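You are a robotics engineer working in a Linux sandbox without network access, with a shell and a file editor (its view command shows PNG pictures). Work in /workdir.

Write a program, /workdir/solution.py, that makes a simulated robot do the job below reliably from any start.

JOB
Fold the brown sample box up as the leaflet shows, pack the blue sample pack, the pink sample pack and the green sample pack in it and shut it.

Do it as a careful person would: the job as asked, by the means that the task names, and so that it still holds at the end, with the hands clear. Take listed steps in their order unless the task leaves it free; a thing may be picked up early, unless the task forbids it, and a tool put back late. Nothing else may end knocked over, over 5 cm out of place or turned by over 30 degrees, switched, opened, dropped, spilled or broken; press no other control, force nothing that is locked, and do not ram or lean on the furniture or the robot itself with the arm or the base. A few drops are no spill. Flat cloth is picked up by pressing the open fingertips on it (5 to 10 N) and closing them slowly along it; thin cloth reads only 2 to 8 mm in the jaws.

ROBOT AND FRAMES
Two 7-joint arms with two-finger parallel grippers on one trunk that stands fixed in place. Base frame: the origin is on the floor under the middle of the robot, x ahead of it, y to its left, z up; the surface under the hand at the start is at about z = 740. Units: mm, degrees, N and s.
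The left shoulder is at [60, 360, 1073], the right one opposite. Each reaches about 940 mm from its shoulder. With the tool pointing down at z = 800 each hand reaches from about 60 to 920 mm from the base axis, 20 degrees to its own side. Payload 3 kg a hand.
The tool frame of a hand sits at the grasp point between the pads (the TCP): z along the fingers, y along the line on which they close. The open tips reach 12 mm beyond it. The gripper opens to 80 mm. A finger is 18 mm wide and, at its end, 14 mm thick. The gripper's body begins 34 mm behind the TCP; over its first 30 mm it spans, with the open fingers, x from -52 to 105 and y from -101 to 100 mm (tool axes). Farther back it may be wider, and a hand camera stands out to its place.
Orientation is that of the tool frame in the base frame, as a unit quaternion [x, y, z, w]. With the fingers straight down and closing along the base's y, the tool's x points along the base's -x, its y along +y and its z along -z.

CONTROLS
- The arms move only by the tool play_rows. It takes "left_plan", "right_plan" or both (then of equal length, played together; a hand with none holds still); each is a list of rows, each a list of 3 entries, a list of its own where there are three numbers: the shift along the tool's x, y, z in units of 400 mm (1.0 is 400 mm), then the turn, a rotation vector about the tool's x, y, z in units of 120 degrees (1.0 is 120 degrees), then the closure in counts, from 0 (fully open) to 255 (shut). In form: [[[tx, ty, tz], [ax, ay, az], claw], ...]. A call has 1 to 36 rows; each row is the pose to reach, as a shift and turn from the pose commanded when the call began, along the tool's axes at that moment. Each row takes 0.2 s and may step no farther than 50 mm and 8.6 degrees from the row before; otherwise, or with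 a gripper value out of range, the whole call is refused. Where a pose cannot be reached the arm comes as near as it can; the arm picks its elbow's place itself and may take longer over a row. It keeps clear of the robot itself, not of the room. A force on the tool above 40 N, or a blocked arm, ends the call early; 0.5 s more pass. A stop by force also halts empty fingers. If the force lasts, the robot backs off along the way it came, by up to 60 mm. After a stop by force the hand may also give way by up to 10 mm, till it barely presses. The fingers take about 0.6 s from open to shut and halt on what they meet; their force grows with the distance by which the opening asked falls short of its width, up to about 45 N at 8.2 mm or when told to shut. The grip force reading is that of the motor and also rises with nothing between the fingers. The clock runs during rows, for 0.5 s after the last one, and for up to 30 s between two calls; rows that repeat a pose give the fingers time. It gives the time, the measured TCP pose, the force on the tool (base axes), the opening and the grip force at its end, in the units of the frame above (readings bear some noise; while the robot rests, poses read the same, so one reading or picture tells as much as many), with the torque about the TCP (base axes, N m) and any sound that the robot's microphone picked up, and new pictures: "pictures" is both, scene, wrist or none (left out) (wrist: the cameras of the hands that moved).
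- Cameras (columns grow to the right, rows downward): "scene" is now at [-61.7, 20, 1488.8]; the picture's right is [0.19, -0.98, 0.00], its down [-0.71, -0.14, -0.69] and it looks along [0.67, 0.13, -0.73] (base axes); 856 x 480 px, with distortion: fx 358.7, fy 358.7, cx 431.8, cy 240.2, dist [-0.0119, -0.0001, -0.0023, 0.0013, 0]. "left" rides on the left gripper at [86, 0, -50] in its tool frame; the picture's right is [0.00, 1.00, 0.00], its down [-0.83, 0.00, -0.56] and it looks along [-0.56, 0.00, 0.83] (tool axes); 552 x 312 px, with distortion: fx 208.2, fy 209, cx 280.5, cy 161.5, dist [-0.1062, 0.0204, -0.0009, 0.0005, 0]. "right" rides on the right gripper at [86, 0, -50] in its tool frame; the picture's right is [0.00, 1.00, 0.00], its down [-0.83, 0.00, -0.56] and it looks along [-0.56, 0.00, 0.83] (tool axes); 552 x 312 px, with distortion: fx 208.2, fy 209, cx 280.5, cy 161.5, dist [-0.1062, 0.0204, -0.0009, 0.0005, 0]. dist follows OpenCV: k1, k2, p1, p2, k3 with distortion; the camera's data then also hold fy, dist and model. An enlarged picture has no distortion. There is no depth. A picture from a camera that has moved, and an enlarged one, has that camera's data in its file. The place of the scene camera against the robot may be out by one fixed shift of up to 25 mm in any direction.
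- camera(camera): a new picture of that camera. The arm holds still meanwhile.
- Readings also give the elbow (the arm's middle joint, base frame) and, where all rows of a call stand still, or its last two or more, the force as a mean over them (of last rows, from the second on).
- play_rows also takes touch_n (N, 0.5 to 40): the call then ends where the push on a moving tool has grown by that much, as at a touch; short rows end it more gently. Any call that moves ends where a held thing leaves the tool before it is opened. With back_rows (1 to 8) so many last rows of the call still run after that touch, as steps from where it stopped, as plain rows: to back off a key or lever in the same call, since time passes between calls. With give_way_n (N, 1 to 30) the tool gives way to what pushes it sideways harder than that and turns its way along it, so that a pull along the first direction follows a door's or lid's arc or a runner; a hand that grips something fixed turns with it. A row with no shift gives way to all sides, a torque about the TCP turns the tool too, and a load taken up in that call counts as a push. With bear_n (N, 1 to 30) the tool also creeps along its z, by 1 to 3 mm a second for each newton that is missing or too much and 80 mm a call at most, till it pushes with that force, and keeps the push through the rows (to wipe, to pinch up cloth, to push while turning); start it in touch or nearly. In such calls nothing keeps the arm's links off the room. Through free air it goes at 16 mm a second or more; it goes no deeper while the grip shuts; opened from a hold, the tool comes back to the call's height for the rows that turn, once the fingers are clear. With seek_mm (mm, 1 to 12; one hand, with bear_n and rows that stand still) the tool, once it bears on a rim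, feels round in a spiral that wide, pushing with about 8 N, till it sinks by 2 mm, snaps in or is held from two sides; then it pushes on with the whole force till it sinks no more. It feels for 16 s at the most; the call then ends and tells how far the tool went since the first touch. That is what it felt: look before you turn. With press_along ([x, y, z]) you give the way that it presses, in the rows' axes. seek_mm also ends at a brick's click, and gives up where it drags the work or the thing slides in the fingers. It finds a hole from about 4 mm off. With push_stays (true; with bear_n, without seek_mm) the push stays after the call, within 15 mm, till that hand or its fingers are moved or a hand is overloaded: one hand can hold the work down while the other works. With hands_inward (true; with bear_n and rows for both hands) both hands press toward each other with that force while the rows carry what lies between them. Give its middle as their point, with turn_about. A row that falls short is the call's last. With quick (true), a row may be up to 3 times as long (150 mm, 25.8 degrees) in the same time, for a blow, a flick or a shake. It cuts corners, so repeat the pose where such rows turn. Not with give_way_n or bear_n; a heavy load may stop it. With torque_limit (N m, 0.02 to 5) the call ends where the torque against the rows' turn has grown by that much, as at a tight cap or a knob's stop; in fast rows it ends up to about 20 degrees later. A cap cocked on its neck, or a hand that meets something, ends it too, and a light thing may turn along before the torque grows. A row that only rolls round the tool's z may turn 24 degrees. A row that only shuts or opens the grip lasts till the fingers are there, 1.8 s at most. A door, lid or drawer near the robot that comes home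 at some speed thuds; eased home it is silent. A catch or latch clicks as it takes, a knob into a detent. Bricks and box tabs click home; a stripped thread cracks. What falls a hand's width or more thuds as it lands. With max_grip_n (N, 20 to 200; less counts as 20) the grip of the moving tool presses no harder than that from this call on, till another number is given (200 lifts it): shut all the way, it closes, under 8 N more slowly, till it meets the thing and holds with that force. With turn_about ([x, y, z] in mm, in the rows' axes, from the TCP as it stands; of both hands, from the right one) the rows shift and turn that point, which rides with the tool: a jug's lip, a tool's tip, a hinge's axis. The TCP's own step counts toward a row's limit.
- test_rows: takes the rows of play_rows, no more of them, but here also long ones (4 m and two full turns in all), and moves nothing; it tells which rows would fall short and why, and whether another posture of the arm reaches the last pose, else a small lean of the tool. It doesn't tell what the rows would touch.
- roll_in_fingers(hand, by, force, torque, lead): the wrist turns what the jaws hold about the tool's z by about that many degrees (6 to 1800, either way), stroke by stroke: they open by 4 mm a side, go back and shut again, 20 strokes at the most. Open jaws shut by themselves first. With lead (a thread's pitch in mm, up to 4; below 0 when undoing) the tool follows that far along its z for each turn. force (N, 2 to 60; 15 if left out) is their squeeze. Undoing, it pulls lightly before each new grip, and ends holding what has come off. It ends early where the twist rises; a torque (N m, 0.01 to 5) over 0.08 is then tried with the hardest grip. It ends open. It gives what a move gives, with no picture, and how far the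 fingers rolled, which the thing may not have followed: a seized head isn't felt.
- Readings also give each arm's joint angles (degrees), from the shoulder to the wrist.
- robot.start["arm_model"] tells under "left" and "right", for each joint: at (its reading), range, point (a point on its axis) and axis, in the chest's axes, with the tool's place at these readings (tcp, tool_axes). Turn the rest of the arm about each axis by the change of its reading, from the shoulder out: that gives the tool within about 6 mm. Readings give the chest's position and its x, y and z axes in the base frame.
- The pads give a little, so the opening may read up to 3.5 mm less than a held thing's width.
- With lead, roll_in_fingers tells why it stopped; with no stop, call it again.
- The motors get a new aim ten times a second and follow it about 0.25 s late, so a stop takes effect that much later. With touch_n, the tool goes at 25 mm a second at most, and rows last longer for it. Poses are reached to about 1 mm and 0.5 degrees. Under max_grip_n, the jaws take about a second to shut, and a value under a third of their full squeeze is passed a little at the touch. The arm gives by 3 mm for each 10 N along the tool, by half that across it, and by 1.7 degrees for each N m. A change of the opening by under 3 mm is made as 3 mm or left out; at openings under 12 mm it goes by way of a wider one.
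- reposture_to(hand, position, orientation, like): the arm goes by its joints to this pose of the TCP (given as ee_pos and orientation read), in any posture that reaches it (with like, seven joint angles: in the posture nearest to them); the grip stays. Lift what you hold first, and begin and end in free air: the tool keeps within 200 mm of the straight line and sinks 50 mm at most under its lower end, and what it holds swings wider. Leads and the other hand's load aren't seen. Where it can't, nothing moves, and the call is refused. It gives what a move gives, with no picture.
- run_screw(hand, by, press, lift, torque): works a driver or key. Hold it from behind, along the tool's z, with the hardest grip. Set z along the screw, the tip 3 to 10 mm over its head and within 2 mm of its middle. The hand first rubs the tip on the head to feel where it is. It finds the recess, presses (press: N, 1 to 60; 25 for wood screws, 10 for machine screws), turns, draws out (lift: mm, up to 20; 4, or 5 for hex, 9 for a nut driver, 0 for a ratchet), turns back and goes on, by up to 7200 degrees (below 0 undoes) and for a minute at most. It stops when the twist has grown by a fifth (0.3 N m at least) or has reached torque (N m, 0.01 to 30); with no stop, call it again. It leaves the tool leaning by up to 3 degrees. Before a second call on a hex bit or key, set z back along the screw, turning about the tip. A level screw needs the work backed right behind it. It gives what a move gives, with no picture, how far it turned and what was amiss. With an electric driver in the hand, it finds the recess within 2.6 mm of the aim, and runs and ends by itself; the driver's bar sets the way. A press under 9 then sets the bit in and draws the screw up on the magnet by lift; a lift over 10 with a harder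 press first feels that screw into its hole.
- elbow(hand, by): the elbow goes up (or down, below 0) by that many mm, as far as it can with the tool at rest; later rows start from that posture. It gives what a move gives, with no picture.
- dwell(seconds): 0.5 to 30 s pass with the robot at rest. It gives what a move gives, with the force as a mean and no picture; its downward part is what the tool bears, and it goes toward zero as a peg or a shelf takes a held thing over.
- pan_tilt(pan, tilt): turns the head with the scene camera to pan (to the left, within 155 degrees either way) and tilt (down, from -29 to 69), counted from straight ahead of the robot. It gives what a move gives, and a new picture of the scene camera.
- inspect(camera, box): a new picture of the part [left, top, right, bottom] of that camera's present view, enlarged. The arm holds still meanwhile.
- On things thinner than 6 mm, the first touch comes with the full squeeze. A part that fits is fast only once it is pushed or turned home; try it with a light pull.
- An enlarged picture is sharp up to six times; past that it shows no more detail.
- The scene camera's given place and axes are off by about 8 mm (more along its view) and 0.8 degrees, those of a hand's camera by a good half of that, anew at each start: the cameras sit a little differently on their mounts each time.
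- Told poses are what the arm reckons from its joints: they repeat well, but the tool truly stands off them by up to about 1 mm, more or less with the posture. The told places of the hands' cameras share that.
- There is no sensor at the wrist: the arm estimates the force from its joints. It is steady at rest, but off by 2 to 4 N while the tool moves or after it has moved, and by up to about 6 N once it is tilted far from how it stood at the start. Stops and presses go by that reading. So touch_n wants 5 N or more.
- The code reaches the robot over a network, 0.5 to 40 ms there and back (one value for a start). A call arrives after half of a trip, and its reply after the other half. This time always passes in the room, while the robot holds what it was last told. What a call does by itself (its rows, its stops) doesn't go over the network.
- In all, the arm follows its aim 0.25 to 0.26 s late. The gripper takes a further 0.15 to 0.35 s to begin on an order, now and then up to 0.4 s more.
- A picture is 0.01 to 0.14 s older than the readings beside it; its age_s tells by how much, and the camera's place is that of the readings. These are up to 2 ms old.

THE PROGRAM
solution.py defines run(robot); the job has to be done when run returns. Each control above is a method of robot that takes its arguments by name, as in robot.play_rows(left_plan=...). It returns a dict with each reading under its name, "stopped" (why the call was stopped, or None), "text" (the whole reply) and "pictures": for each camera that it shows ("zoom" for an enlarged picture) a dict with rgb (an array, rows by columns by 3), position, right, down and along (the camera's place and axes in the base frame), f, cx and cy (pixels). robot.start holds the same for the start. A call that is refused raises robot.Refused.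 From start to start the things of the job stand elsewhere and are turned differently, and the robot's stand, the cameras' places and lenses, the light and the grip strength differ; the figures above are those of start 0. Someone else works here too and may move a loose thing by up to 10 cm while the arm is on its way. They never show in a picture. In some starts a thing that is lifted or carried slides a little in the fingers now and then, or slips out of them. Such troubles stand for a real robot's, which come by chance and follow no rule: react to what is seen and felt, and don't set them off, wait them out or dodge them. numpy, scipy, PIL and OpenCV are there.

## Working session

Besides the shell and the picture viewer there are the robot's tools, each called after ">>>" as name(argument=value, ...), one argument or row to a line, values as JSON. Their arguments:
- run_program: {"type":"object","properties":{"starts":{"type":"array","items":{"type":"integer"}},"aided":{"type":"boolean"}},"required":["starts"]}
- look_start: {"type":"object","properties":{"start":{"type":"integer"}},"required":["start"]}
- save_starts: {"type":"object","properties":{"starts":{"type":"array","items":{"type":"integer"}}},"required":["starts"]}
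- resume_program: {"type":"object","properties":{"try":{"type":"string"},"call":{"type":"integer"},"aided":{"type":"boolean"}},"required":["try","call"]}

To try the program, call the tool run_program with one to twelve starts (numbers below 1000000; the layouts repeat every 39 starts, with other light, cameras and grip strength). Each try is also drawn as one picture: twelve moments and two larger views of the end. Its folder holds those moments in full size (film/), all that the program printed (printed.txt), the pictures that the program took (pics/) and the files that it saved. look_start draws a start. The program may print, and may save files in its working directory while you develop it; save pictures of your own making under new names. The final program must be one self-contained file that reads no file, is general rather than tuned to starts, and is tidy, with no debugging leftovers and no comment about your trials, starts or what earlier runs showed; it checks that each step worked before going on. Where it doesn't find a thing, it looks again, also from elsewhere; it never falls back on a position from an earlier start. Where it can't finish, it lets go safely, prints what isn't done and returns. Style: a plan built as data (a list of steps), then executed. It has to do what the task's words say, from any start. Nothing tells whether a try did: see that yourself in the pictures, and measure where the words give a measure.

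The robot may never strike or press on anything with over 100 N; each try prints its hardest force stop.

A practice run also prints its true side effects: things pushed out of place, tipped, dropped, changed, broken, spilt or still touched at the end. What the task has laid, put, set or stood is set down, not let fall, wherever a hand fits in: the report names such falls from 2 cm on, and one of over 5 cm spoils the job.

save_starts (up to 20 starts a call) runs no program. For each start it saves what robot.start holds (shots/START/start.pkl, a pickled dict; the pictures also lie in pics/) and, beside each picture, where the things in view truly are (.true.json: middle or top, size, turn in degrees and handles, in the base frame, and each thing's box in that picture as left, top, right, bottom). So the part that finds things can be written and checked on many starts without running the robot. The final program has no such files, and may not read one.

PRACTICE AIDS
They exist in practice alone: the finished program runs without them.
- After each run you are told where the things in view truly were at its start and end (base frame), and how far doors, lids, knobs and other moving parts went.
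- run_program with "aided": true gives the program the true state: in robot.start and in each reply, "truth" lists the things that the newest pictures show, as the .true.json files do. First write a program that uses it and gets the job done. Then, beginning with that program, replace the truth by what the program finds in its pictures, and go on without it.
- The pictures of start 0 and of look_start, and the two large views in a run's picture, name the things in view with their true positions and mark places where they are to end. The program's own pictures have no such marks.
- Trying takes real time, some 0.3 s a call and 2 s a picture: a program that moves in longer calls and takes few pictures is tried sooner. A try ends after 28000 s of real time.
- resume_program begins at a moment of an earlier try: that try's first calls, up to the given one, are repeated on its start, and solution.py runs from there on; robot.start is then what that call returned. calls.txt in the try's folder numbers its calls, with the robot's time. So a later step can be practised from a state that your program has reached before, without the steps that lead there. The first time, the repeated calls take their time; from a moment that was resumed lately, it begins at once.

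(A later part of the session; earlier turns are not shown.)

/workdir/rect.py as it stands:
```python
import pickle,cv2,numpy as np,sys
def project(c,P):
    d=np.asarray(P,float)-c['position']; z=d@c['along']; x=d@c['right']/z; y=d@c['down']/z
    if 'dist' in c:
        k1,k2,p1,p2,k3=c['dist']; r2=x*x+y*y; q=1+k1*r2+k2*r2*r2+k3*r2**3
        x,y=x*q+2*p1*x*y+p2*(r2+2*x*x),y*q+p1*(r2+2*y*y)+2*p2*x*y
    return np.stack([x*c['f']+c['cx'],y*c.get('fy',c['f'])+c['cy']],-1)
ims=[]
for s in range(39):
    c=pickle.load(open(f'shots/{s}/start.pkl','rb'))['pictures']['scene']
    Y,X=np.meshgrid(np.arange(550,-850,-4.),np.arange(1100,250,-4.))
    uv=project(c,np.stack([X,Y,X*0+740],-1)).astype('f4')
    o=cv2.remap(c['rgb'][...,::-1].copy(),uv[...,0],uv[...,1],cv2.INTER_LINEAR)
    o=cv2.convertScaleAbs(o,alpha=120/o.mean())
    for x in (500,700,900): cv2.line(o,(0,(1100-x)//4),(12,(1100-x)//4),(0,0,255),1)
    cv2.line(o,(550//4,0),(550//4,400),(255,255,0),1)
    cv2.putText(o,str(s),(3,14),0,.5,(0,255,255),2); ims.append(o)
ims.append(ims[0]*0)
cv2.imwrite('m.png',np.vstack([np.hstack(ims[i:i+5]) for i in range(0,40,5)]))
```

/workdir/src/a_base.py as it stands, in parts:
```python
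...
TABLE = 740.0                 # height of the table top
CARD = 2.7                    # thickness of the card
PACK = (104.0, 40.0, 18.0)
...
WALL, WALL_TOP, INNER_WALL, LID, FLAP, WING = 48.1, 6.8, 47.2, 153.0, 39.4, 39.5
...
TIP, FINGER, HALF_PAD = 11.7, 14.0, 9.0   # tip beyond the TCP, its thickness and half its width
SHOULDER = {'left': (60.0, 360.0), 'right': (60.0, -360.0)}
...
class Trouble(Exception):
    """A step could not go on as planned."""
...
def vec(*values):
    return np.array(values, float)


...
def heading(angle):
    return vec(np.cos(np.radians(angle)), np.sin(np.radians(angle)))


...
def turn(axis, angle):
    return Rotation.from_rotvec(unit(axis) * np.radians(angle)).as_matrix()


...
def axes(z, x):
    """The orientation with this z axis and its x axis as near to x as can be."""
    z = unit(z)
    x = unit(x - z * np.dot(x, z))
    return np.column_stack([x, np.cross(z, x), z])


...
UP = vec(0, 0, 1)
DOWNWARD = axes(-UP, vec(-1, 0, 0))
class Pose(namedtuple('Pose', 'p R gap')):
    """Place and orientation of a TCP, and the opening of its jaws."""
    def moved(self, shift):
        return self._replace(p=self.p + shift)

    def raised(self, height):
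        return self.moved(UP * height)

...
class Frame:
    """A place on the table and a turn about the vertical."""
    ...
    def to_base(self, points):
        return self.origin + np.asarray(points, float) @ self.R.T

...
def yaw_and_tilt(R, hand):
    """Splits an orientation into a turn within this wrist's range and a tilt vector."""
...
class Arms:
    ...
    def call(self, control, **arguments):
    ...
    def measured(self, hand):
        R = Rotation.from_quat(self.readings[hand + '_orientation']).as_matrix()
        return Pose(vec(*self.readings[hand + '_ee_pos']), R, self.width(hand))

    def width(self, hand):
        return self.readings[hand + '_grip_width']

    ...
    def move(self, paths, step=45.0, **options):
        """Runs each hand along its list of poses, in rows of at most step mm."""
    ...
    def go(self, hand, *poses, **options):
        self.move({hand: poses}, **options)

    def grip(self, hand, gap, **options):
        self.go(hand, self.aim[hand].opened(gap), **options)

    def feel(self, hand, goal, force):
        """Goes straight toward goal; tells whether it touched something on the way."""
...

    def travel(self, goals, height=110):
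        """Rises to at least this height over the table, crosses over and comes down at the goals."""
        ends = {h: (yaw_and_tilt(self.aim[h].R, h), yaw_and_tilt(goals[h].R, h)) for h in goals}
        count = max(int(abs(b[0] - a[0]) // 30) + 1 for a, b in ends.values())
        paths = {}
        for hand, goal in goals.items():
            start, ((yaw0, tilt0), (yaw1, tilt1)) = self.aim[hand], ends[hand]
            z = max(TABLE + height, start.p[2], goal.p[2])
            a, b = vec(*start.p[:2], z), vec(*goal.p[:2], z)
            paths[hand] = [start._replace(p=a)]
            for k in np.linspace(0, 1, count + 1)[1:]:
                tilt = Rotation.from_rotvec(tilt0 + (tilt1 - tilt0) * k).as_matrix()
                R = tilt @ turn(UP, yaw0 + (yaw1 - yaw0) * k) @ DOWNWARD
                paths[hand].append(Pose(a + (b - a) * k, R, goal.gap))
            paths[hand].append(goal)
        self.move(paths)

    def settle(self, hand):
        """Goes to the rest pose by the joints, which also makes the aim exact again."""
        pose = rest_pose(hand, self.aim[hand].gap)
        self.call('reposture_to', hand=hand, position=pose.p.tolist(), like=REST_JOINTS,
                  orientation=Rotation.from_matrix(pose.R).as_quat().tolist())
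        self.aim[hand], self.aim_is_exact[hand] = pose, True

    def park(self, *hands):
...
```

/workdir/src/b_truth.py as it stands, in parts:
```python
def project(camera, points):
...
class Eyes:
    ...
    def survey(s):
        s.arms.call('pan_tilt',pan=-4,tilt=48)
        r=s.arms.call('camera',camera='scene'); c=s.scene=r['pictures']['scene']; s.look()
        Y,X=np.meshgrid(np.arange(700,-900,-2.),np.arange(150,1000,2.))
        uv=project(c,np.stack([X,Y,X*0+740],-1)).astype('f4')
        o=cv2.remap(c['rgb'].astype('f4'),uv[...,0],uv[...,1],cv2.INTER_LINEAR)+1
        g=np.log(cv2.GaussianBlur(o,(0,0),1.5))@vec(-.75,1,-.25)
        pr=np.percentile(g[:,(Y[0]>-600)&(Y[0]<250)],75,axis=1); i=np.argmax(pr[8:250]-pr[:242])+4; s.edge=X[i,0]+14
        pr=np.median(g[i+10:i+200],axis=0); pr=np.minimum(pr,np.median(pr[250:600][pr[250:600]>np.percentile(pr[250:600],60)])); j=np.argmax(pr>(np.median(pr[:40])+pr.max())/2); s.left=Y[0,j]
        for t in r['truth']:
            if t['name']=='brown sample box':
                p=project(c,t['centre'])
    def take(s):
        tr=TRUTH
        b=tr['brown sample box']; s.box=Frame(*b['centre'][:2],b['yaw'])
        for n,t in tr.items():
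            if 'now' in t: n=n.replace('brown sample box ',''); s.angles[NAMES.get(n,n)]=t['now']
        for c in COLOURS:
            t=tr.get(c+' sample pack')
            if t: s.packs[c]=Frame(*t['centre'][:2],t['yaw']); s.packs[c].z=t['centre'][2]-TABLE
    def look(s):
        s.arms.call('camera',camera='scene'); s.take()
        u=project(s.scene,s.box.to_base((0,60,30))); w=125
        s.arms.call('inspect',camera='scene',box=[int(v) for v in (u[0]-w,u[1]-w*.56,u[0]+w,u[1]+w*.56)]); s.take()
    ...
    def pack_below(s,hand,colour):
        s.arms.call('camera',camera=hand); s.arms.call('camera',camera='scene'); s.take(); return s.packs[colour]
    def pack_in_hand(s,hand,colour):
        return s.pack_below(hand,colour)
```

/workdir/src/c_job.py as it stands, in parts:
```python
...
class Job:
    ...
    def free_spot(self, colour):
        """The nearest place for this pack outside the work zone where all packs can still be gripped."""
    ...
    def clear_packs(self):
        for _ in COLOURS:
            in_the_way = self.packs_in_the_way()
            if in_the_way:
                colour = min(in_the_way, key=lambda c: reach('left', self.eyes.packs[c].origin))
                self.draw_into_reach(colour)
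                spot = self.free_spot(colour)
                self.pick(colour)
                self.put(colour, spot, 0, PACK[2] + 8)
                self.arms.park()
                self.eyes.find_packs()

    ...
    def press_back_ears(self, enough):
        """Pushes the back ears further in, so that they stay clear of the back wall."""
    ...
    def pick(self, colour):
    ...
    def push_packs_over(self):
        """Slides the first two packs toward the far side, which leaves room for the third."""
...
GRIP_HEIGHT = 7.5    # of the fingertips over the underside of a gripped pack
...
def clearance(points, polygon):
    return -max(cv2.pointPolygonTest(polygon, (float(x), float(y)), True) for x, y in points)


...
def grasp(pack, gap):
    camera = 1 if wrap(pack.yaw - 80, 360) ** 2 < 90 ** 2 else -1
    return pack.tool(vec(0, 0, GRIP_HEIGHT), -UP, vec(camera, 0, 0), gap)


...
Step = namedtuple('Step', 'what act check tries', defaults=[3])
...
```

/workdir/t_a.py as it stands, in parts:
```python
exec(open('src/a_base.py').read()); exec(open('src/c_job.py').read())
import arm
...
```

```bash
cd /workdir; sed -n 420,660p src/c_job.py; cat dev/xh.py; cat mont.py; cat stats.py | head -40
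```

```text
            raise Trouble(f'the {colour} pack is not where it was seen')
        arms.go('left', arms.aim['left'].moved(shift), step=5)
        arms.go('left', arms.aim['left'].raised(8), step=4)
        arms.go('left', arms.aim['left'].raised(50))

    def draw_into_reach(self, colour):
        """A pack too far away for an upright hand is pulled nearer by a leaning one."""
        pack = self.eyes.packs[colour]
        if reach('left', pack.origin) > 775:
            way = unit(SHOULDER['left'] - pack.origin[:2])
            touch = pressing(Frame(pack.x, pack.y, 0), (0, 0), -way, way, 35, PACK[2])
            self.drag_pack(colour, touch, vec(*way, 0) * (reach('left', pack.origin) - 745))
            self.arms.park()
            self.eyes.find_packs()

    def pick(self, colour):
        self.draw_into_reach(colour)
        arms, pack = self.arms, self.eyes.packs[colour]
        for k in range(4):
            arms.travel({'left': grasp(pack, 60).raised(70)}, 110 if k == 0 else 60)
            last, pack = pack, self.eyes.pack_below('left', colour)
            if np.linalg.norm(pack.origin - last.origin) < 15:
                break
        room = min(room_to_grip(pack, p) for c, p in self.eyes.packs.items() if c != colour)
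        pose = grasp(pack, np.clip(56 + 2 * (room - 3), 46, 62)).raised(pack.z - PACK[2] / 2)
        arms.go('left', pose.raised(50), pose.raised(18), step=20)
        if arms.feel('left', pose, 8):
            raise Trouble(f'the fingers met something beside the {colour} pack')
        arms.grip('left', 0, max_grip_n=25)
        self.check_grip(colour)

    def check_grip(self, colour):
        if abs(self.arms.width('left') - PACK[1]) > 6:
            raise Trouble(f'the {colour} pack is not in the fingers')

    def put(self, colour, place, floor, over):
        """Carries the held pack at the height over and sets it down on the height floor."""
        arms, pose = self.arms, grasp(place, 0).raised(floor)
        arms.travel({'left': pose.raised(over - floor)}, over + GRIP_HEIGHT + TIP)
        self.check_grip(colour)
        held = self.eyes.pack_in_hand('left', colour)
        along = pose.R[:, 0] * (pose.R[:, 0] @ (held.origin - arms.measured('left').p))
        pose = pose.moved(-along)
        arms.go('left', pose.raised(over - floor))
        arms.feel('left', pose.raised(-2), 7)
        height = (arms.measured('left').p - pose.p)[2]
        if height > 14:
            arms.go('left', pose.raised(over - floor), step=15)
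            raise Trouble(f'the {colour} pack met something on its way down')
        arms.grip('left', PACK[1] + 4.5, max_grip_n=200)
        arms.go('left', arms.aim['left'].raised(25), step=8)
        arms.go('left', arms.aim['left'].raised(45))

    def pack(self, colour, x):
        self.pick(colour)
        box = self.eyes.box
        self.put(colour, Frame(*box.to_base((x, 4, 0))[:2], box.yaw + 90), CARD, WALL + 14)

    def push_packs_over(self):
        """Slides the first two packs toward the far side, which leaves room for the third."""
        def finger(x):
            return box.tool(vec(x + FINGER, y, 9), -UP, vec(0, -1, 0))

        box = self.eyes.box
        x, y, _ = box.to_local(self.eyes.packs['pink'].origin)
        self.approach({'left': finger(x + PACK[1] / 2 + 7).raised(55)})
        if self.arms.feel('left', finger(x + PACK[1] / 2 + 7), 8):
            raise Trouble('the fingers met something beside the pink pack')
        self.arms.go('left', finger(2), step=5)
        self.arms.go('left', finger(9), finger(9).raised(70), step=20)

    def packs_under_the_wings(self):
        box = self.eyes.box
        return [c for c, pack in self.eyes.packs.items() if abs(box.to_local(pack.origin)[0]) > 56]

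    def centre_pack(self):
        box, colour = self.eyes.box, self.packs_under_the_wings()[0]
        x, y, _ = box.to_local(self.eyes.packs[colour].origin)
        touch = pressing(box, (x - np.sign(x) * 6, y), (1, 0), height=CARD + PACK[2])
        self.drag_pack(colour, touch, box.R @ vec(np.sign(x) * 48 - x, 0, 0))

    # ---- shutting

    def shut_lid(self):
        """The right hand swings the lid over while the left one guides the flap in."""
        def push(wall, lid, lean, along):
            return poking(box, on_lid(wall, lid, along), lean, -1, 1 if wall + lid < 180 - lean else -1)

        def straddle(lid, gap=60):
            """One finger behind the back wall, the other one on the lid."""
            behind = vec(END_Y + 1, 39)
            offset, along = on_lid(90, lid, 0) - behind, heading(90 + lid)
            reach_on = -offset @ along + np.sqrt((offset @ along) ** 2 - offset @ offset + gap ** 2)
            chord = offset + reach_on * along
            return across(box, behind + chord / 2, np.degrees(np.arctan2(chord[1], -chord[0])), gap, -1)

        def guide(lid, flap, out=CARD / 2):
            return poking(box, on_flap(lid, flap, 23, out), -20, 1, -1)

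        arms, box, wall = self.arms, self.eyes.box, self.eyes.angles['back wall']
        hold = poking(box, (-83, 51), -40, 1, -0.6)
        self.approach({'left': hold.raised(8), 'right': push(wall - 18, 0, 40, 135)}, 220)
        self.hold_down('left', hold.raised(1), 10)
        arms.go('right', *[push(a, 0, 40, 130) for a in sweep(wall - 8, 90, 10)],
                *[push(90, lid, 45, along) for lid, along in ((10, 120), (20, 110), (30, 100), (45, 85))], step=25)
        arms.go('right', across(box, on_lid(90, 45, 75), 45, 0, -1))
        arms.go('right', *[across(box, on_lid(90, 48, along), 42, 60, -1) for along in (70, 60, 50, 40, 30, 22)],
                straddle(50), step=10)
        arms.go('left', hold.raised(10), poking(box, (-130, 75), -40, 1, -1), poking(box, (-130, 190), -20, 1, -1))
        arms.go('left', guide(50, 55, 20), guide(50, 62), step=20)
        course = ((55, 75), (62, 88), (68, 99), (74, 100), (79, 99))
        arms.move({'left': [guide(*c) for c in course], 'right': [straddle(c[0]) for c in course]}, step=6)
        arms.go('left', poking(box, (-120, 90), -20, 1, -1))
        arms.go('right', *[straddle(lid) for lid in (85, 90, 95, 99)], step=4)
        arms.park('left')
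        off = straddle(92)
        arms.go('right', off.moved(-off.R[:, 2] * 8), off.moved(-off.R[:, 2] * 80), step=8)

    # ---- checks

    def folded(self, least, *names):
        return all(self.eyes.angles[name] >= least for name in names)

    def in_box(self, colour):
        x, y, _ = self.eyes.box.to_local(self.eyes.packs[colour].origin)
        return abs(x) < 66 and abs(y - 3) < 22 and self.eyes.packs[colour].z < 18


RIGHT_OF_ROBOT = (0, -1)
GRIP_HEIGHT = 7.5    # of the fingertips over the underside of a gripped pack


def panel(side, name):
    return ('near ' if side > 0 else 'far ') + name


def reach(hand, point):
    return np.linalg.norm(point[:2] - SHOULDER[hand])


def footprint(pack, length=PACK[0], width=PACK[1]):
    """Points round a rectangle that lies on the pack's middle."""
    ring = [(a * length / 2, b * width / 2, 0) for a in np.linspace(-1, 1, 7) for b in (-1, 0, 1) if 1 in (abs(a), abs(b))]
    return pack.to_base(ring)[:, :2]


def clearance(points, polygon):
    return -max(cv2.pointPolygonTest(polygon, (float(x), float(y)), True) for x, y in points)


def room_to_grip(pack, neighbour):
    """The least distance between the neighbour and the pack or the jaws, open to 56 mm, round it."""
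    taken = np.concatenate([footprint(pack), footprint(pack, 2 * HALF_PAD, 56 + 2 * FINGER)])
    return clearance(taken, cv2.convexHull(footprint(neighbour).astype(np.float32)))


def grasp(pack, gap):
    camera = 1 if wrap(pack.yaw - 80, 360) ** 2 < 90 ** 2 else -1
    return pack.tool(vec(0, 0, GRIP_HEIGHT), -UP, vec(camera, 0, 0), gap)


# --------------------------------------------------------------------------------- the plan

# A step is done when its check holds; act(attempt) is tried until then, at most tries times.
Step = namedtuple('Step', 'what act check tries', defaults=[3])


def make_plan(job):
    eyes = job.eyes

    def crease(name, top, least, more=8, dwell=4):
        return Step(f'fold the {name} up', lambda k: job.crease(name, min(top + more * k * (eyes.angles[name] > 40), 172), dwell),
                    partial(job.folded, least, name), 4)

    def pack(colour, x):
        return Step(f'pack the {colour} pack', lambda k: job.pack(colour, x), partial(job.in_box, colour), 5)

    def safe_place():
        return Frame(max(job.station.x, eyes.edge + 115), job.station.y, 180)

    return [
        Step('clear the packs off the work place', lambda k: job.clear_packs(), lambda: not job.packs_in_the_way(), 4),
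        Step('bring the blank within reach', lambda k: job.drag_blank(), job.first_side_in_reach, 6),
        crease(panel(facing_side(eyes.box), 'side'), 142, 72),
        Step('lay the blank square', lambda k: job.slide_box(job.blank_route()), lambda: eyes.box.near(job.station, 10, 2.5)),
        crease(panel(-facing_side(eyes.box), 'side'), 142, 72),
        Step('fold the front ears in', lambda k: job.fold_ears(-1, 68), partial(job.folded, 68, 'near front ear', 'far front ear')),
        Step('fold the back ears in', lambda k: job.fold_ears(1, 60), partial(job.folded, 60, 'near back ear', 'far back ear')),
        Step('lift the front wall', lambda k: job.lift_front_wall(), partial(job.folded, 15, 'front wall'), 4),
        Step('roll the inner wall over', lambda k: job.roll_front_wall(), partial(job.folded, 80, 'front wall')),
        Step('click the tabs in', lambda k: job.seat_front_wall(), lambda: job.arms.clicks >= 2, 2),
        Step('press the back ears in', lambda k: job.press_back_ears(88), partial(job.folded, 88, 'near back ear', 'far back ear')),
        crease('near wing', 160, 86, 6),
        crease('far wing', 156, 86, 6),
        crease('flap', 102, 45, 6, 0.5),
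        Step('set the tray well on the table', lambda k: job.slide_box([safe_place()]), lambda: eyes.box.near(safe_place(), 15, 4)),
        Step('raise the back wall', lambda k: job.raise_back_wall(), partial(job.folded, 25, 'back wall')),
        pack('blue', -36),
        pack('pink', 26),
        Step('make room for the green pack', lambda k: job.push_packs_over(),
             lambda: eyes.box.to_local(eyes.packs['pink'].origin)[0] < -14),
        pack('green', 42),
        Step('leave room for the wings', lambda k: job.centre_pack(), lambda: not job.packs_under_the_wings(), 4),
        Step('shut the lid', lambda k: job.shut_lid(), lambda: job.folded(82, 'back wall', 'lid')),
    ]


def carry_out(job, step):
    for attempt in range(step.tries):
        if step.check():
            return True
        try:
            step.act(attempt)
            job.arms.park()
        except Trouble as trouble:
            print(f'{step.what}: {trouble}')
            job.arms.let_go()
        job.eyes.look()
    return step.check()


def run(robot):
    job = Job(robot)
    plan = []
    try:
        for hand in HANDS:
            job.arms.settle(hand)
        job.eyes.survey()
        job.choose_station()
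        plan = make_plan(job)
        while plan and carry_out(job, plan[0]):
            plan.pop(0)
    except Trouble as trouble:
        print(trouble)
    if plan:
        print('Not done:', '; '.join(step.what for step in plan))


def setup(robot,box=None):
    job=Job(robot); _J[0]=job; a=job.arms
    for t in robot.start.get('truth') or []: TRUTH[t['name']]=t
    job.eyes.take()
    if box: job.eyes.box=Frame(*box)
    return job,a,job.eyes.box
def run(robot):
    try: exp(robot)
    except Exception: log(_tb.format_exc())
import cv2,numpy as np,glob,sys,os
# usage: mont.py run pattern cols [scale] [first last]
run=sorted(glob.glob('runs/*'))[-1] if sys.argv[1]=='-' else glob.glob(f'runs/{int(sys.argv[1]):03d}*')[0]
fs=sorted(glob.glob(f'{run}/{sys.argv[2]}')); cols=int(sys.argv[3]); sc=float(sys.argv[4]) if len(sys.argv)>4 else 1
if len(sys.argv)>5: fs=[fs[i] for i in eval(sys.argv[5])]
ims=[]
for f in fs:
    im=cv2.imread(f); im=cv2.resize(im,None,fx=sc,fy=sc,interpolation=cv2.INTER_AREA)
    if not os.environ.get('RAW'): im=cv2.convertScaleAbs(im,alpha=min(2,115/im.mean()) if im.mean()<115 else 1)
    cv2.putText(im,os.path.basename(f)[:-4],(3,14),0,.5,(0,255,255),1); ims.append(im)
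H=max(i.shape[0] for i in ims);W=max(i.shape[1] for i in ims)
rows=(len(ims)+cols-1)//cols; o=np.zeros((rows*H,cols*W,3),'u1')
for k,i in enumerate(ims): o[k//cols*H:k//cols*H+i.shape[0],k%cols*W:k%cols*W+i.shape[1]]=i
cv2.imwrite('m.png',o); print(run,len(fs),o.shape)
import pickle,cv2,json,glob,numpy as np
exec(open('rect.py').read().split('ims=[]')[0])
for s in range(39):
    c=pickle.load(open(f'shots/{s}/start.pkl','rb'))['pictures']['scene']
    th={}
    for f in glob.glob(f'shots/{s}/pics/*.true.json'):
        for t in json.load(open(f))['things']: th[t['name']]=t
    Y,X=np.meshgrid(np.arange(700,-1000,-2.),np.arange(1200,150,-2.))
    uv=project(c,np.stack([X,Y,X*0+740],-1)).astype('f4')
    o=cv2.GaussianBlur(cv2.remap(c['rgb'].astype('f4'),uv[...,0],uv[...,1],cv2.INTER_LINEAR),(0,0),1.5)+1
    lg=np.log(o); gr=lg[...,1]-lg[...,0]
    b=th['brown sample box']; 
    ref=np.median(gr[(abs(X-b['centre'][0]-80)<120)&(abs(Y-b['centre'][1]-280)<100)])
    fl=np.median(gr[(X<230)&(abs(Y)<300)])
    m=(gr>(ref+fl)/2).astype('u1'); m=cv2.morphologyEx(m,cv2.MORPH_OPEN,np.ones((5,5)))
    n,lab,stt,_=cv2.connectedComponentsWithStats(m); k=1+stt[1:,4].argmax(); m=lab==k
    cols=m.sum(0)>60; e=np.median([X[:,0][m[:,j]].min() for j in np.where(cols)[0]])
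    rows=(X[:,0]>e+30)&(X[:,0]<e+300); l=np.median([Y[0][m[i]].max() for i in np.where(rows)[0]]); r=np.median([Y[0][m[i]].min() for i in np.where(rows)[0]])
    ps=''
    for n in('blue','pink','green'):
        t=th.get(n+' sample pack')
        if t: p=np.array(t['centre']); ps+=f" {n[0]}({p[0]:.0f},{p[1]:.0f},{t['yaw']:.0f}) L{np.hypot(p[0]-60,p[1]-360):.0f} R{np.hypot(p[0]-60,p[1]+360):.0f}"
    print(s,f"e{e:.0f} l{l:.0f} r{r:.0f} box({b['centre'][0]:.0f},{b['centre'][1]:.0f},{b['yaw']%360:.0f})",ps, np.round(c['position']).astype(int), c['rgb'].shape[:2], round(c['f']))
```

```bash
cd /workdir; for r in 058 066 067 068; do echo == $r; grep -v '^      ' runs/${r}_*/log.txt | cut -c1-200; done
```

```text
== 058
edge 340 left 452 station 530 -40 box(572,-144,167)   b(225,-369,9,-72) p(107,-294,9,7) g(-25,-342,9,-80)
6 t10 clear the packs off the work place 
    ok box(572,-144,167)   b(225,-369,9,-72) p(120,-365,9,-77) g(-33,-349,9,-77) 
    ok box(572,-144,167)   
41 t51 fold the near side up 
    ok box(574,-145,167) NS78  
57 t85 lay the blank square 
    ok box(530,-40,180) NS78  
68 t100 fold the far side up 
    ok box(529,-42,179) NS78 FS78  
84 t135 fold the front ears in 
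    ok box(529,-42,179) NS78 FS78 NFE80 FFE80  
107 t181 fold the back ears in 
    ok box(529,-42,179) NS79 FS79 NFE80 FFE80 NBE80 FBE80  
131 t228 lift the front wall 
    ok box(530,-42,179) NS79 FS78 NFE80 FFE80 NBE80 FBE80 FW21  
144 t248 roll the inner wall over 
    ok box(402,459,140,t15) NS88 FS88 NFE90 FFE90 NBE79 FBE79 FW90 WT59 IW114 BW3 L3  
165 t283 click the tabs in 
   ! 166 stopped in row 1 (left hand): the held thing left the tool; the commanded pose is now the measured one
   TROUBLE the box has been moved
176 t296 click the tabs in #2 <- box(396,486,110,t25) NS88 FS88 NFE91 FFE91 NBE79 FBE79 FW90 WT59 IW108 BW-12 L-26
   TROUBLE the box has been moved
    FAILED box(395,489,107,t33) NS86 FS86 NFE89 FFE89 NBE79 FBE79 FW88 WT51 IW100 L-46  
end 185
== 066
edge 338 left 452 station 528 -40 box(530,-42,179) NBE80 FBE80  b(99,-306,9,-84) p(-2,-281,9,-89) g(-149,-234,9,-89)
6 t251 roll the inner wall over 
   ! 20 heard: click, click
    ok box(529,-41,179) NS89 FS89 NFE90 FFE90 NBE80 FBE80 FW90 WT79 IW100  
    ok box(529,-41,179) NS89 FS89 NFE90 FFE90 NBE80 FBE80 FW90 WT79 IW100  
29 t294 press the back ears in 
43 t320 press the back ears in #2 <- box(529,-42,179) NS89 FS89 NFE90 FFE90 NBE88 FBE87 FW90 WT79 IW100
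    ok box(529,-42,179) NS89 FS89 NFE90 FFE90 NBE88 FBE90 FW90 WT79 IW100  
54 t338 fold the near wing up 
    ok box(533,-42,178) NS89 FS89 NFE90 FFE90 NBE88 FBE90 FW90 WT79 IW100 NW90  
70 t377 fold the far wing up 
    ok box(534,-43,177) NS89 FS89 NFE90 FFE90 NBE88 FBE90 FW90 WT79 IW100 NW90 FW87  
87 t414 fold the flap up 
    ok box(535,-43,177) NS89 FS89 NFE90 FFE90 NBE88 FBE90 FW90 WT79 IW100 NW90 FW87 F54  
    ok box(535,-43,177) NS89 FS89 NFE90 FFE90 NBE88 FBE90 FW90 WT79 IW100 NW90 FW87 F54  
103 t444 raise the back wall 
   ! 105 right hand out of reach, approached as far as the arm can: row 6 (row 6: joint 2, 7 at its end (1 is at the shoulder); short by 3.0 mm and 6.0 degrees)
   TROUBLE right hand out of reach, approached as far as the arm can: row 6 (row 6: joint 2, 7 at its end (1 is at the shoulder); short by 3.0 mm and 6.0 degrees)
114 t464 raise the back wall #2 <- box(535,-43,177) NS89 FS89 NFE90 FFE90 NBE88 FBE90 FW90 WT79 IW100 NW90 FW87 F54
   ! 116 right hand out of reach, approached as far as the arm can: row 6 (row 6: joint 2, 7 at its end (1 is at the shoulder); short by 3.0 mm and 6.0 degrees)
   TROUBLE right hand out of reach, approached as far as the arm can: row 6 (row 6: joint 2, 7 at its end (1 is at the shoulder); short by 3.0 mm and 6.0 degrees)
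125 t484 raise the back wall #3 <- box(535,-43,177) NS89 FS89 NFE90 FFE90 NBE88 FBE90 FW90 WT79 IW100 NW90 FW87 F54
   ! 127 right hand out of reach, approached as far as the arm can: row 6 (row 6: joint 2, 7 at its end (1 is at the shoulder); short by 3.0 mm and 6.0 degrees)
   TROUBLE right hand out of reach, approached as far as the arm can: row 6 (row 6: joint 2, 7 at its end (1 is at the shoulder); short by 3.0 mm and 6.0 degrees)
    FAILED box(535,-43,177) NS89 FS89 NFE90 FFE90 NBE88 FBE90 FW90 WT79 IW100 NW90 FW87 F54  
end 136
== 067
edge 340 left 452 station 530 -40 box(535,-43,177) NBE88 FBE90 NW90 FW88 F54  b(115,-303,9,-82) p(13,-282,9,-87) g(-136,-239,9,-87)
6 t447 raise the back wall 
    ok box(535,-43,177) NS89 FS89 NFE90 FFE90 NBE88 FBE90 FW90 WT76 IW103 NW90 FW88 F54 BW38  
24 t481 pack the blue pack 
    ok box(535,-43,177) NS89 FS89 NFE90 FFE90 NBE88 FBE90 FW90 WT76 IW103 NW90 FW88 F54 BW38  b(-37,4,12,-90) p(13,-282,9,-87) g(-136,-239,9,-87) 
41 t503 pack the pink pack 
    ok box(535,-43,177) NS89 FS89 NFE90 FFE90 NBE88 FBE90 FW90 WT76 IW103 NW90 FW88 F54 BW38  b(-37,4,12,-90) p(26,4,12,-90) g(-136,-239,9,-87) 
59 t525 make room for the green pack 
    ok box(535,-43,177) NS89 FS89 NFE90 FFE90 NBE88 FBE90 FW90 WT76 IW103 NW90 FW88 F54 BW38  b(-57,4,12,-90) p(-16,4,12,-90) g(-136,-239,9,-87) 
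68 t539 pack the green pack 
    ok box(535,-43,177) NS89 FS89 NFE90 FFE90 NBE88 FBE90 FW90 WT76 IW103 NW90 FW88 F54 BW38  b(-69,3,12,-89) p(-23,4,12,-89) g(39,4,12,-90) 
86 t563 shut the lid 
   ! 100 stopped in row 4 (right hand): the force on the tool passed its limit at 49 N (the readings are from after the stop); th
   TROUBLE stopped in row 4 (right hand): the force on the tool passed its limit at 49 N (the readings are from after the stop); the commanded pose is now the measured one
107 t600 shut the lid #2 <- box(536,-34,178) NS89 FS89 NFE90 FFE90 NBE89 FBE89 FW90 WT76 IW103 NW89 FW88 F92 BW86 L82
   ! 121 stopped in row 4 (right hand): the force on the tool passed its limit at 46 N (the readings are from after the stop); th
   TROUBLE stopped in row 4 (right hand): the force on the tool passed its limit at 46 N (the readings are from after the stop); the commanded pose is now the measured one
128 t635 shut the lid #3 <- box(537,-26,178) NS89 FS89 NFE90 FFE90 NBE89 FBE89 FW90 WT76 IW103 NW89 FW87 F92 BW86 L82
   ! 140 stopped in row 16 (left hand): the force on the tool passed its limit at 55 N (the readings are from after the stop); th
   TROUBLE stopped in row 16 (left hand): the force on the tool passed its limit at 55 N (the readings are from after the stop); the commanded pose is now the measured one
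    FAILED box(535,-23,178) NS89 FS89 NFE90 FFE90 NBE89 FBE89 FW90 WT75 IW104 NW89 FW87 F92 BW86 L82  b(-69,3,12,-89) p(-24,4,12,-89) g(38,4,12,89) 
end 148
== 068
edge 340 left 452 station 530 -40 box(535,-43,177) NBE88 FBE90 NW90 FW88 F54 BW38  b(-37,4,12,-90) p(26,4,12,-90) g(-136,-239,9,-87)
6 t527 make room for the green pack 
    ok box(535,-43,177) NS89 FS89 NFE90 NBE88 FBE90 FW90 WT76 IW103 NW90 FW88 F54 BW38  b(-59,3,12,-90) p(-18,4,12,-90) g(-136,-239,9,-87) 
15 t543 pack the green pack 
    ok box(535,-43,177) NS89 FS89 NFE90 NBE88 FBE90 FW90 WT76 IW103 NW90 FW88 F54 BW38  b(-59,3,12,-90) p(-18,4,12,-90) g(41,4,12,-90) 
33 t568 leave room for the wings 
42 t582 leave room for the wings #2 <- box(535,-43,177) NS89 FS89 NFE90 NBE88 FBE90 FW90 WT76 IW103 NW90 FW88 F54 BW37
    ok box(535,-43,177) NS89 FS89 NFE90 NBE88 FBE90 FW90 WT76 IW103 NW90 FW88 F54 BW37  
51 t596 shut the lid 
    ok box(536,-40,177) NS90 FS90 NFE90 NBE89 FBE90 FW90 WT76 IW103 NW89 FW88 F85 BW88 L95  b(-54,3,12,-89) p(-14,4,12,-89) g(42,4,12,-90) 
end 69
```

```bash
cd /workdir; ls runs/058*/pics | grep -v json | tr '\n' ' '; ls runs/068*/pics | grep -v json | tr '\n' ' '; python3 - <<'E'
import pickle,glob
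f=sorted(glob.glob('runs/058*/p*.pkl'))
for x in f[:4]:
    d=pickle.load(open(x,'rb')); print(x,d['control'],d['kw'],{k:{a:(b if a!='rgb' else len(b)) for a,b in c.items()} for k,c in d['pictures'].items()})
print(d['truth'].keys()); print(d['truth']['brown sample box'])
E
python3 mont.py 58 'pics/*zoom.png' 2 0.9 '[0,4,8,12]'
```

```text
000_left.png 000_right.png 000_scene.png 004_scene.png 005_scene.png 006_scene.png 007_zoom.png 009_left.png 010_scene.png 016_left.png 017_scene.png 026_scene.png 028_left.png 029_scene.png 035_left.png 036_scene.png 044_scene.png 045_scene.png 046_zoom.png 048_scene.png 049_zoom.png 065_scene.png 066_zoom.png 068_scene.png 069_zoom.png 078_scene.png 079_zoom.png 081_scene.png 082_zoom.png 097_scene.png 098_zoom.png 100_scene.png 101_zoom.png 124_scene.png 125_zoom.png 127_scene.png 128_zoom.png 151_scene.png 152_zoom.png 154_scene.png 155_zoom.png 165_scene.png 166_zoom.png 168_scene.png 169_zoom.png 188_scene.png 189_zoom.png 192_scene.png 193_zoom.png 199_scene.png 200_zoom.png 202_scene.png 203_zoom.png 208_scene.png 209_zoom.png 354_zoom.png 357_scene.png 358_scene.png 359_scene.png 360_zoom.png 362_scene.png 363_zoom.png 368_scene.png 369_zoom.png 371_left.png 372_scene.png 377_left.png 378_scene.png 386_scene.png 387_zoom.png 395_scene.png 396_zoom.png 404_scene.png 405_zoom.png 407_scene.png 408_zoom.png 423_scene.png 424_zoom.png runs/058_start30/p0003.pkl pan_tilt {'pan': -4, 'tilt': 48} {'scene': {'position': array([ -61.8,   -7.2, 1486.3]), 'right': array([-0.0697, -0.9976,  0.    ]), 'down': array([-0.7424,  0.0519, -0.6679]), 'along': array([ 0.6663, -0.0466, -0.7442]), 'f': 333.6, 'cx': 431.8, 'cy': 240.2, 'fy': 333.7, 'dist': array([-0.0119, -0.0001, -0.0023,  0.0013,  0.    ]), 'model': 'radial', 'age_s': 0.033, 'rgb':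 609223}}
runs/058_start30/p0004.pkl camera {'camera': 'scene'} {'scene': {'position': array([ -61.8,   -7.2, 1486.3]), 'right': array([-0.0698, -0.9976,  0.    ]), 'down': array([-0.7424,  0.0519, -0.6679]), 'along': array([ 0.6663, -0.0466, -0.7442]), 'f': 333.6, 'cx': 431.8, 'cy': 240.2, 'fy': 333.7, 'dist': array([-0.0119, -0.0001, -0.0023,  0.0013,  0.    ]), 'model': 'radial', 'age_s': 0.026, 'rgb': 609430}}
runs/058_start30/p0005.pkl camera {'camera': 'scene'} {'scene': {'position': array([ -61.8,   -7.2, 1486.3]), 'right': array([-0.0698, -0.9976,  0.    ]), 'down': array([-0.7424,  0.0519, -0.6679]), 'along': array([ 0.6663, -0.0466, -0.7442]), 'f': 333.6, 'cx': 431.8, 'cy': 240.2, 'fy': 333.7, 'dist': array([-0.0119, -0.0001, -0.0023,  0.0013,  0.    ]), 'model': 'radial', 'age_s': 0.029, 'rgb': 609400}}
runs/058_start30/p0006.pkl inspect {'camera': 'scene', 'box': [359, 172, 609, 312]} {'zoom': {'position': array([ -61.8,   -7.2, 1486.3]), 'right': array([-0.0698, -0.9976,  0.    ]), 'down': array([-0.7424,  0.052 , -0.6679]), 'along': array([ 0.6663, -0.0466, -0.7442]), 'f': 1138.1, 'cx': 249.4, 'cy': 232.4, 'age_s': 0.032, 'rgb': 488540}}
dict_keys(['brown sample box', 'blue sample pack', 'brown sample box inside', 'pink sample pack', 'green sample pack', 'brown sample box right side', 'brown sample box back wall', 'brown sample box right back ear', 'brown sample box front wall', 'brown sample box right front ear', 'brown sample box left side', 'brown sample box wall top', 'brown sample box left back ear', 'brown sample box lid', 'brown sample box right lid wing', 'brown sample box inner wall', 'brown sample box lid flap', 'brown sample box left lid wing'])
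{'name': 'brown sample box', 'centre': [572.0, -144.0, 741.0], 'size': [183.0, 163.0, 3.0], 'yaw': 167.0, 'tilt': 0, 'foot_top_z': [740.0, 743.0], 'n': 6}
runs/058_start30 4 (862, 1540, 3)
```

View /workdir/m.png

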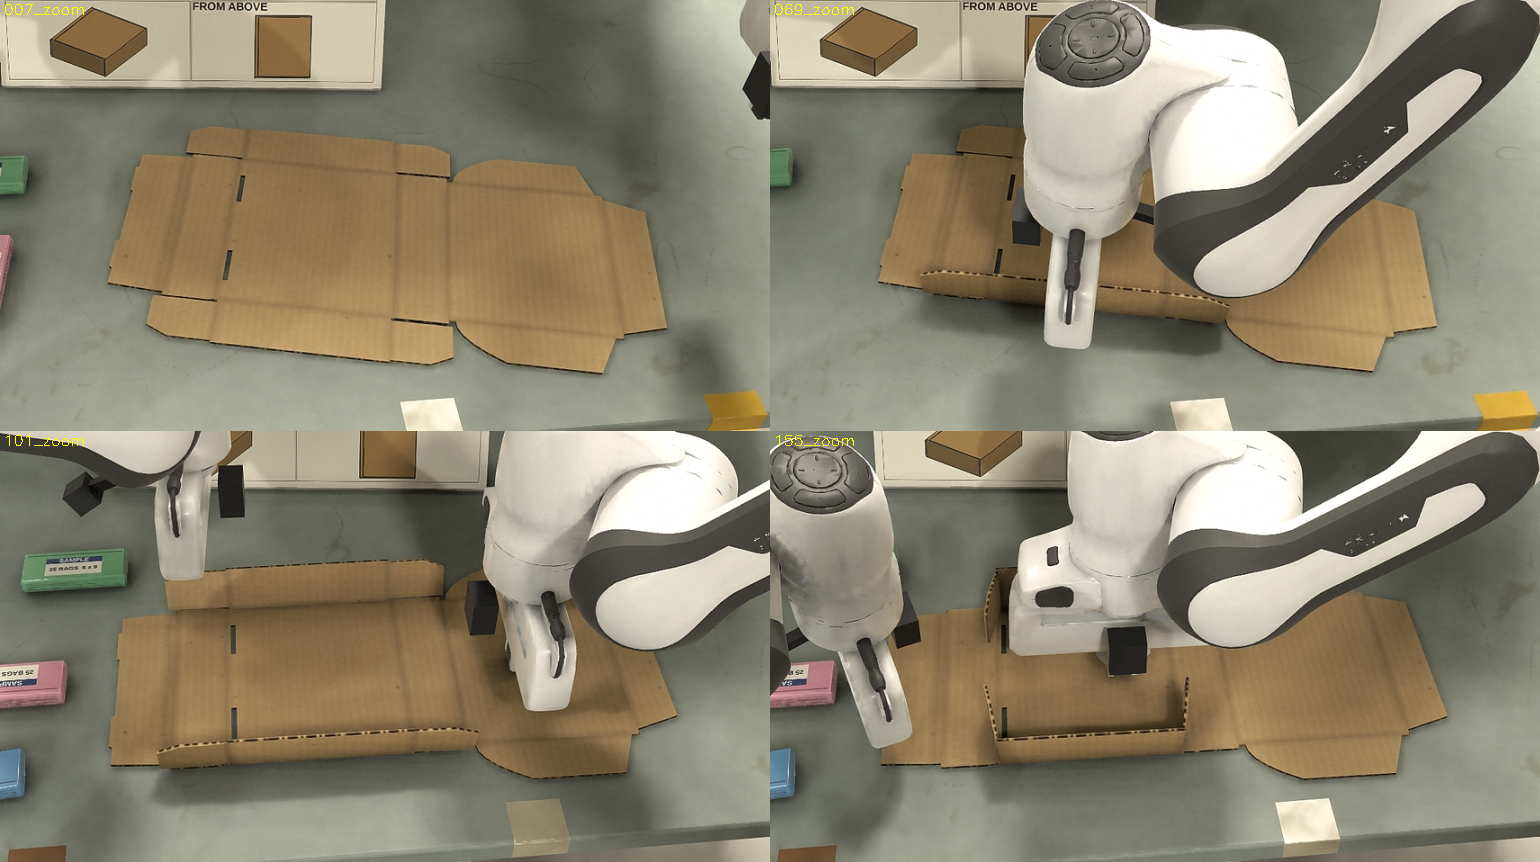

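```bash
cd /workdir; cp -r src src_v1; python3 - <<'E'
import re
p='src/a_base.py'; s=open(p).read()
old=s[s.index("    def travel(self, goals, height=110):"):s.index("    def settle(self, hand):")]
new='''    def crossing(self, hand, goal, z, count):
        """Poses at the height z on the straight way to goal, turning within the wrist's range."""
        start = self.aim[hand]
        (yaw0, tilt0), (yaw1, tilt1) = yaw_and_tilt(start.R, hand), yaw_and_tilt(goal.R, hand)
        a, b = vec(*start.p[:2], z), vec(*goal.p[:2], z)
        poses = [start._replace(p=a)]
        for k in np.linspace(0, 1, count + 1)[1:]:
            tilt = Rotation.from_rotvec(tilt0 + (tilt1 - tilt0) * k).as_matrix()
            poses.append(Pose(a + (b - a) * k, tilt @ turn(UP, yaw0 + (yaw1 - yaw0) * k) @ DOWNWARD, goal.gap))
        return poses

    def travel(self, goals, height=110):
        """Rises to at least this height over the table, crosses over and comes down at the goals."""
        turns = [abs(yaw_and_tilt(goal.R, h)[0] - yaw_and_tilt(self.aim[h].R, h)[0]) for h, goal in goals.items()]
        count = int(max(turns) // 30) + 1
        self.move({h: self.crossing(h, goal, max(TABLE + height, self.aim[h].p[2], goal.p[2]), count) + [goal]
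                   for h, goal in goals.items()})

'''
s=s.replace(old,new); open(p,'w').write(s)

p='src/c_job.py'; s=open(p).read()
s=s.replace('''        arms.go('left', arms.aim['left'].moved(shift), step=5)
        arms.go('left', arms.aim['left'].raised(8), step=4)''','''        arms.go('left', arms.aim['left'].raised(-1.5))
        arms.go('left', arms.aim['left'].moved(shift), step=5)
        arms.go('left', arms.aim['left'].raised(10), step=4)''')
old=s[s.index("    def check_grip(self, colour):"):s.index("    def push_packs_over(self):")]
new='''    def holds_pack(self):
        return abs(self.arms.width('left') - PACK[1]) < 6 and self.arms.aim['left'].gap == 0

    def check_grip(self, colour):
        if not self.holds_pack():
            raise Trouble(f'the {colour} pack is not in the fingers')

    def carry(self, goal):
        """Takes the held pack to above goal, just over the other packs and, near the box, over its walls."""
        box, poses = self.eyes.box, []
        tray = box.to_base([(-140, -85, 0), (140, -85, 0), (140, 320, 0), (-140, 320, 0)])[:, :2].astype(np.float32)
        for pose in self.arms.crossing('left', goal, goal.p[2], 16):
            height = np.interp(clearance([pose.p[:2]], tray), (62, 100), (WALL + 13, PACK[2] + 8))
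            poses.append(pose._replace(p=vec(*pose.p[:2], TABLE + height + GRIP_HEIGHT + TIP)))
        self.arms.go('left', *poses)

    def put(self, colour, place, floor):
        """Sets the held pack down at place, on the height floor."""
        arms, pose = self.arms, grasp(place, 0).raised(floor)
        self.carry(pose)
        self.check_grip(colour)
        held = self.eyes.pack_in_hand('left', colour)
        along = -pose.R[:, 0] * (pose.R[:, 0] @ (held.origin - arms.measured('left').p))
        above, pose = arms.aim['left'].moved(along), pose.moved(along)
        arms.go('left', above)
        arms.feel('left', pose.raised(-2), 7)
        if (arms.measured('left').p - pose.p)[2] > 14:
            arms.go('left', above, step=15)
            raise Trouble(f'the {colour} pack met something on its way down')
        arms.grip('left', PACK[1] + 4.5, max_grip_n=200)
        arms.go('left', arms.aim['left'].raised(25), step=8)
        arms.go('left', arms.aim['left'].raised(45))

    def move_pack(self, colour, place, floor):
        """If the pack cannot be set down at place, it goes back to where it was."""
        self.pick(colour)
        source = self.eyes.packs[colour]
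        try:
            self.put(colour, place, floor)
        except Trouble:
            if self.holds_pack():
                self.put(colour, source, source.z - PACK[2] / 2)
            raise

    def pack(self, colour, x):
        box = self.eyes.box
        self.move_pack(colour, Frame(*box.to_base((x, 4, 0))[:2], box.yaw + 90), CARD)

'''
s=s.replace(old,new)
s=s.replace('''                spot = self.free_spot(colour)
                self.pick(colour)
                self.put(colour, spot, 0, PACK[2] + 8)
''','''                self.move_pack(colour, self.free_spot(colour), 0)
''')
open(p,'w').write(s)

p='src/b_truth.py'; s=open(p).read()
s=s.replace('''        for t in r['truth']:
            if t['name']=='brown sample box':
                p=project(c,t['centre'])
''','''        if SEED: return
        T=s.box.to_base((0,70,0))
        for hand,azs in (('right',(290,225,160)),('left',(110,190))):
            for az in azs:
                p=T[:2]+110*heading(az); d=p-SHOULDER[hand]; p=SHOULDER[hand]+d*min(1,740/np.linalg.norm(d))
                s.arms.travel({hand:Pose(vec(*p,TABLE+240),axes(-UP,vec(*(p-T[:2]),0)),80)},240)
                s.arms.call('camera',camera=hand)
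            s.arms.park(hand)
        s.look()
''')
s=s.replace("s.arms.call('camera',camera=hand); s.arms.call('camera',camera='scene'); s.take(); return s.packs[colour]\n    def pack_in_hand(s,hand,colour):\n        return s.pack_below(hand,colour)",
"s.arms.call('camera',camera=hand); s.arms.call('camera',camera='scene'); s.take(); return s.packs[colour]\n    def pack_in_hand(s,hand,colour):\n        old=s.packs[colour]; p=s.pack_below(hand,colour); s.packs[colour]=old; return p")
open(p,'w').write(s)
p='src/c_job.py'; s=open(p).read()
s=s.replace("Step('press the back ears in', lambda k: job.press_back_ears(88), partial(job.folded, 88,","Step('press the back ears in', lambda k: job.press_back_ears(86), partial(job.folded, 86,")
open(p,'w').write(s)
E
./mk b_truth "VERBOSE=('inner wall','shut the lid','within reach')"
```

```text
(no output)
```

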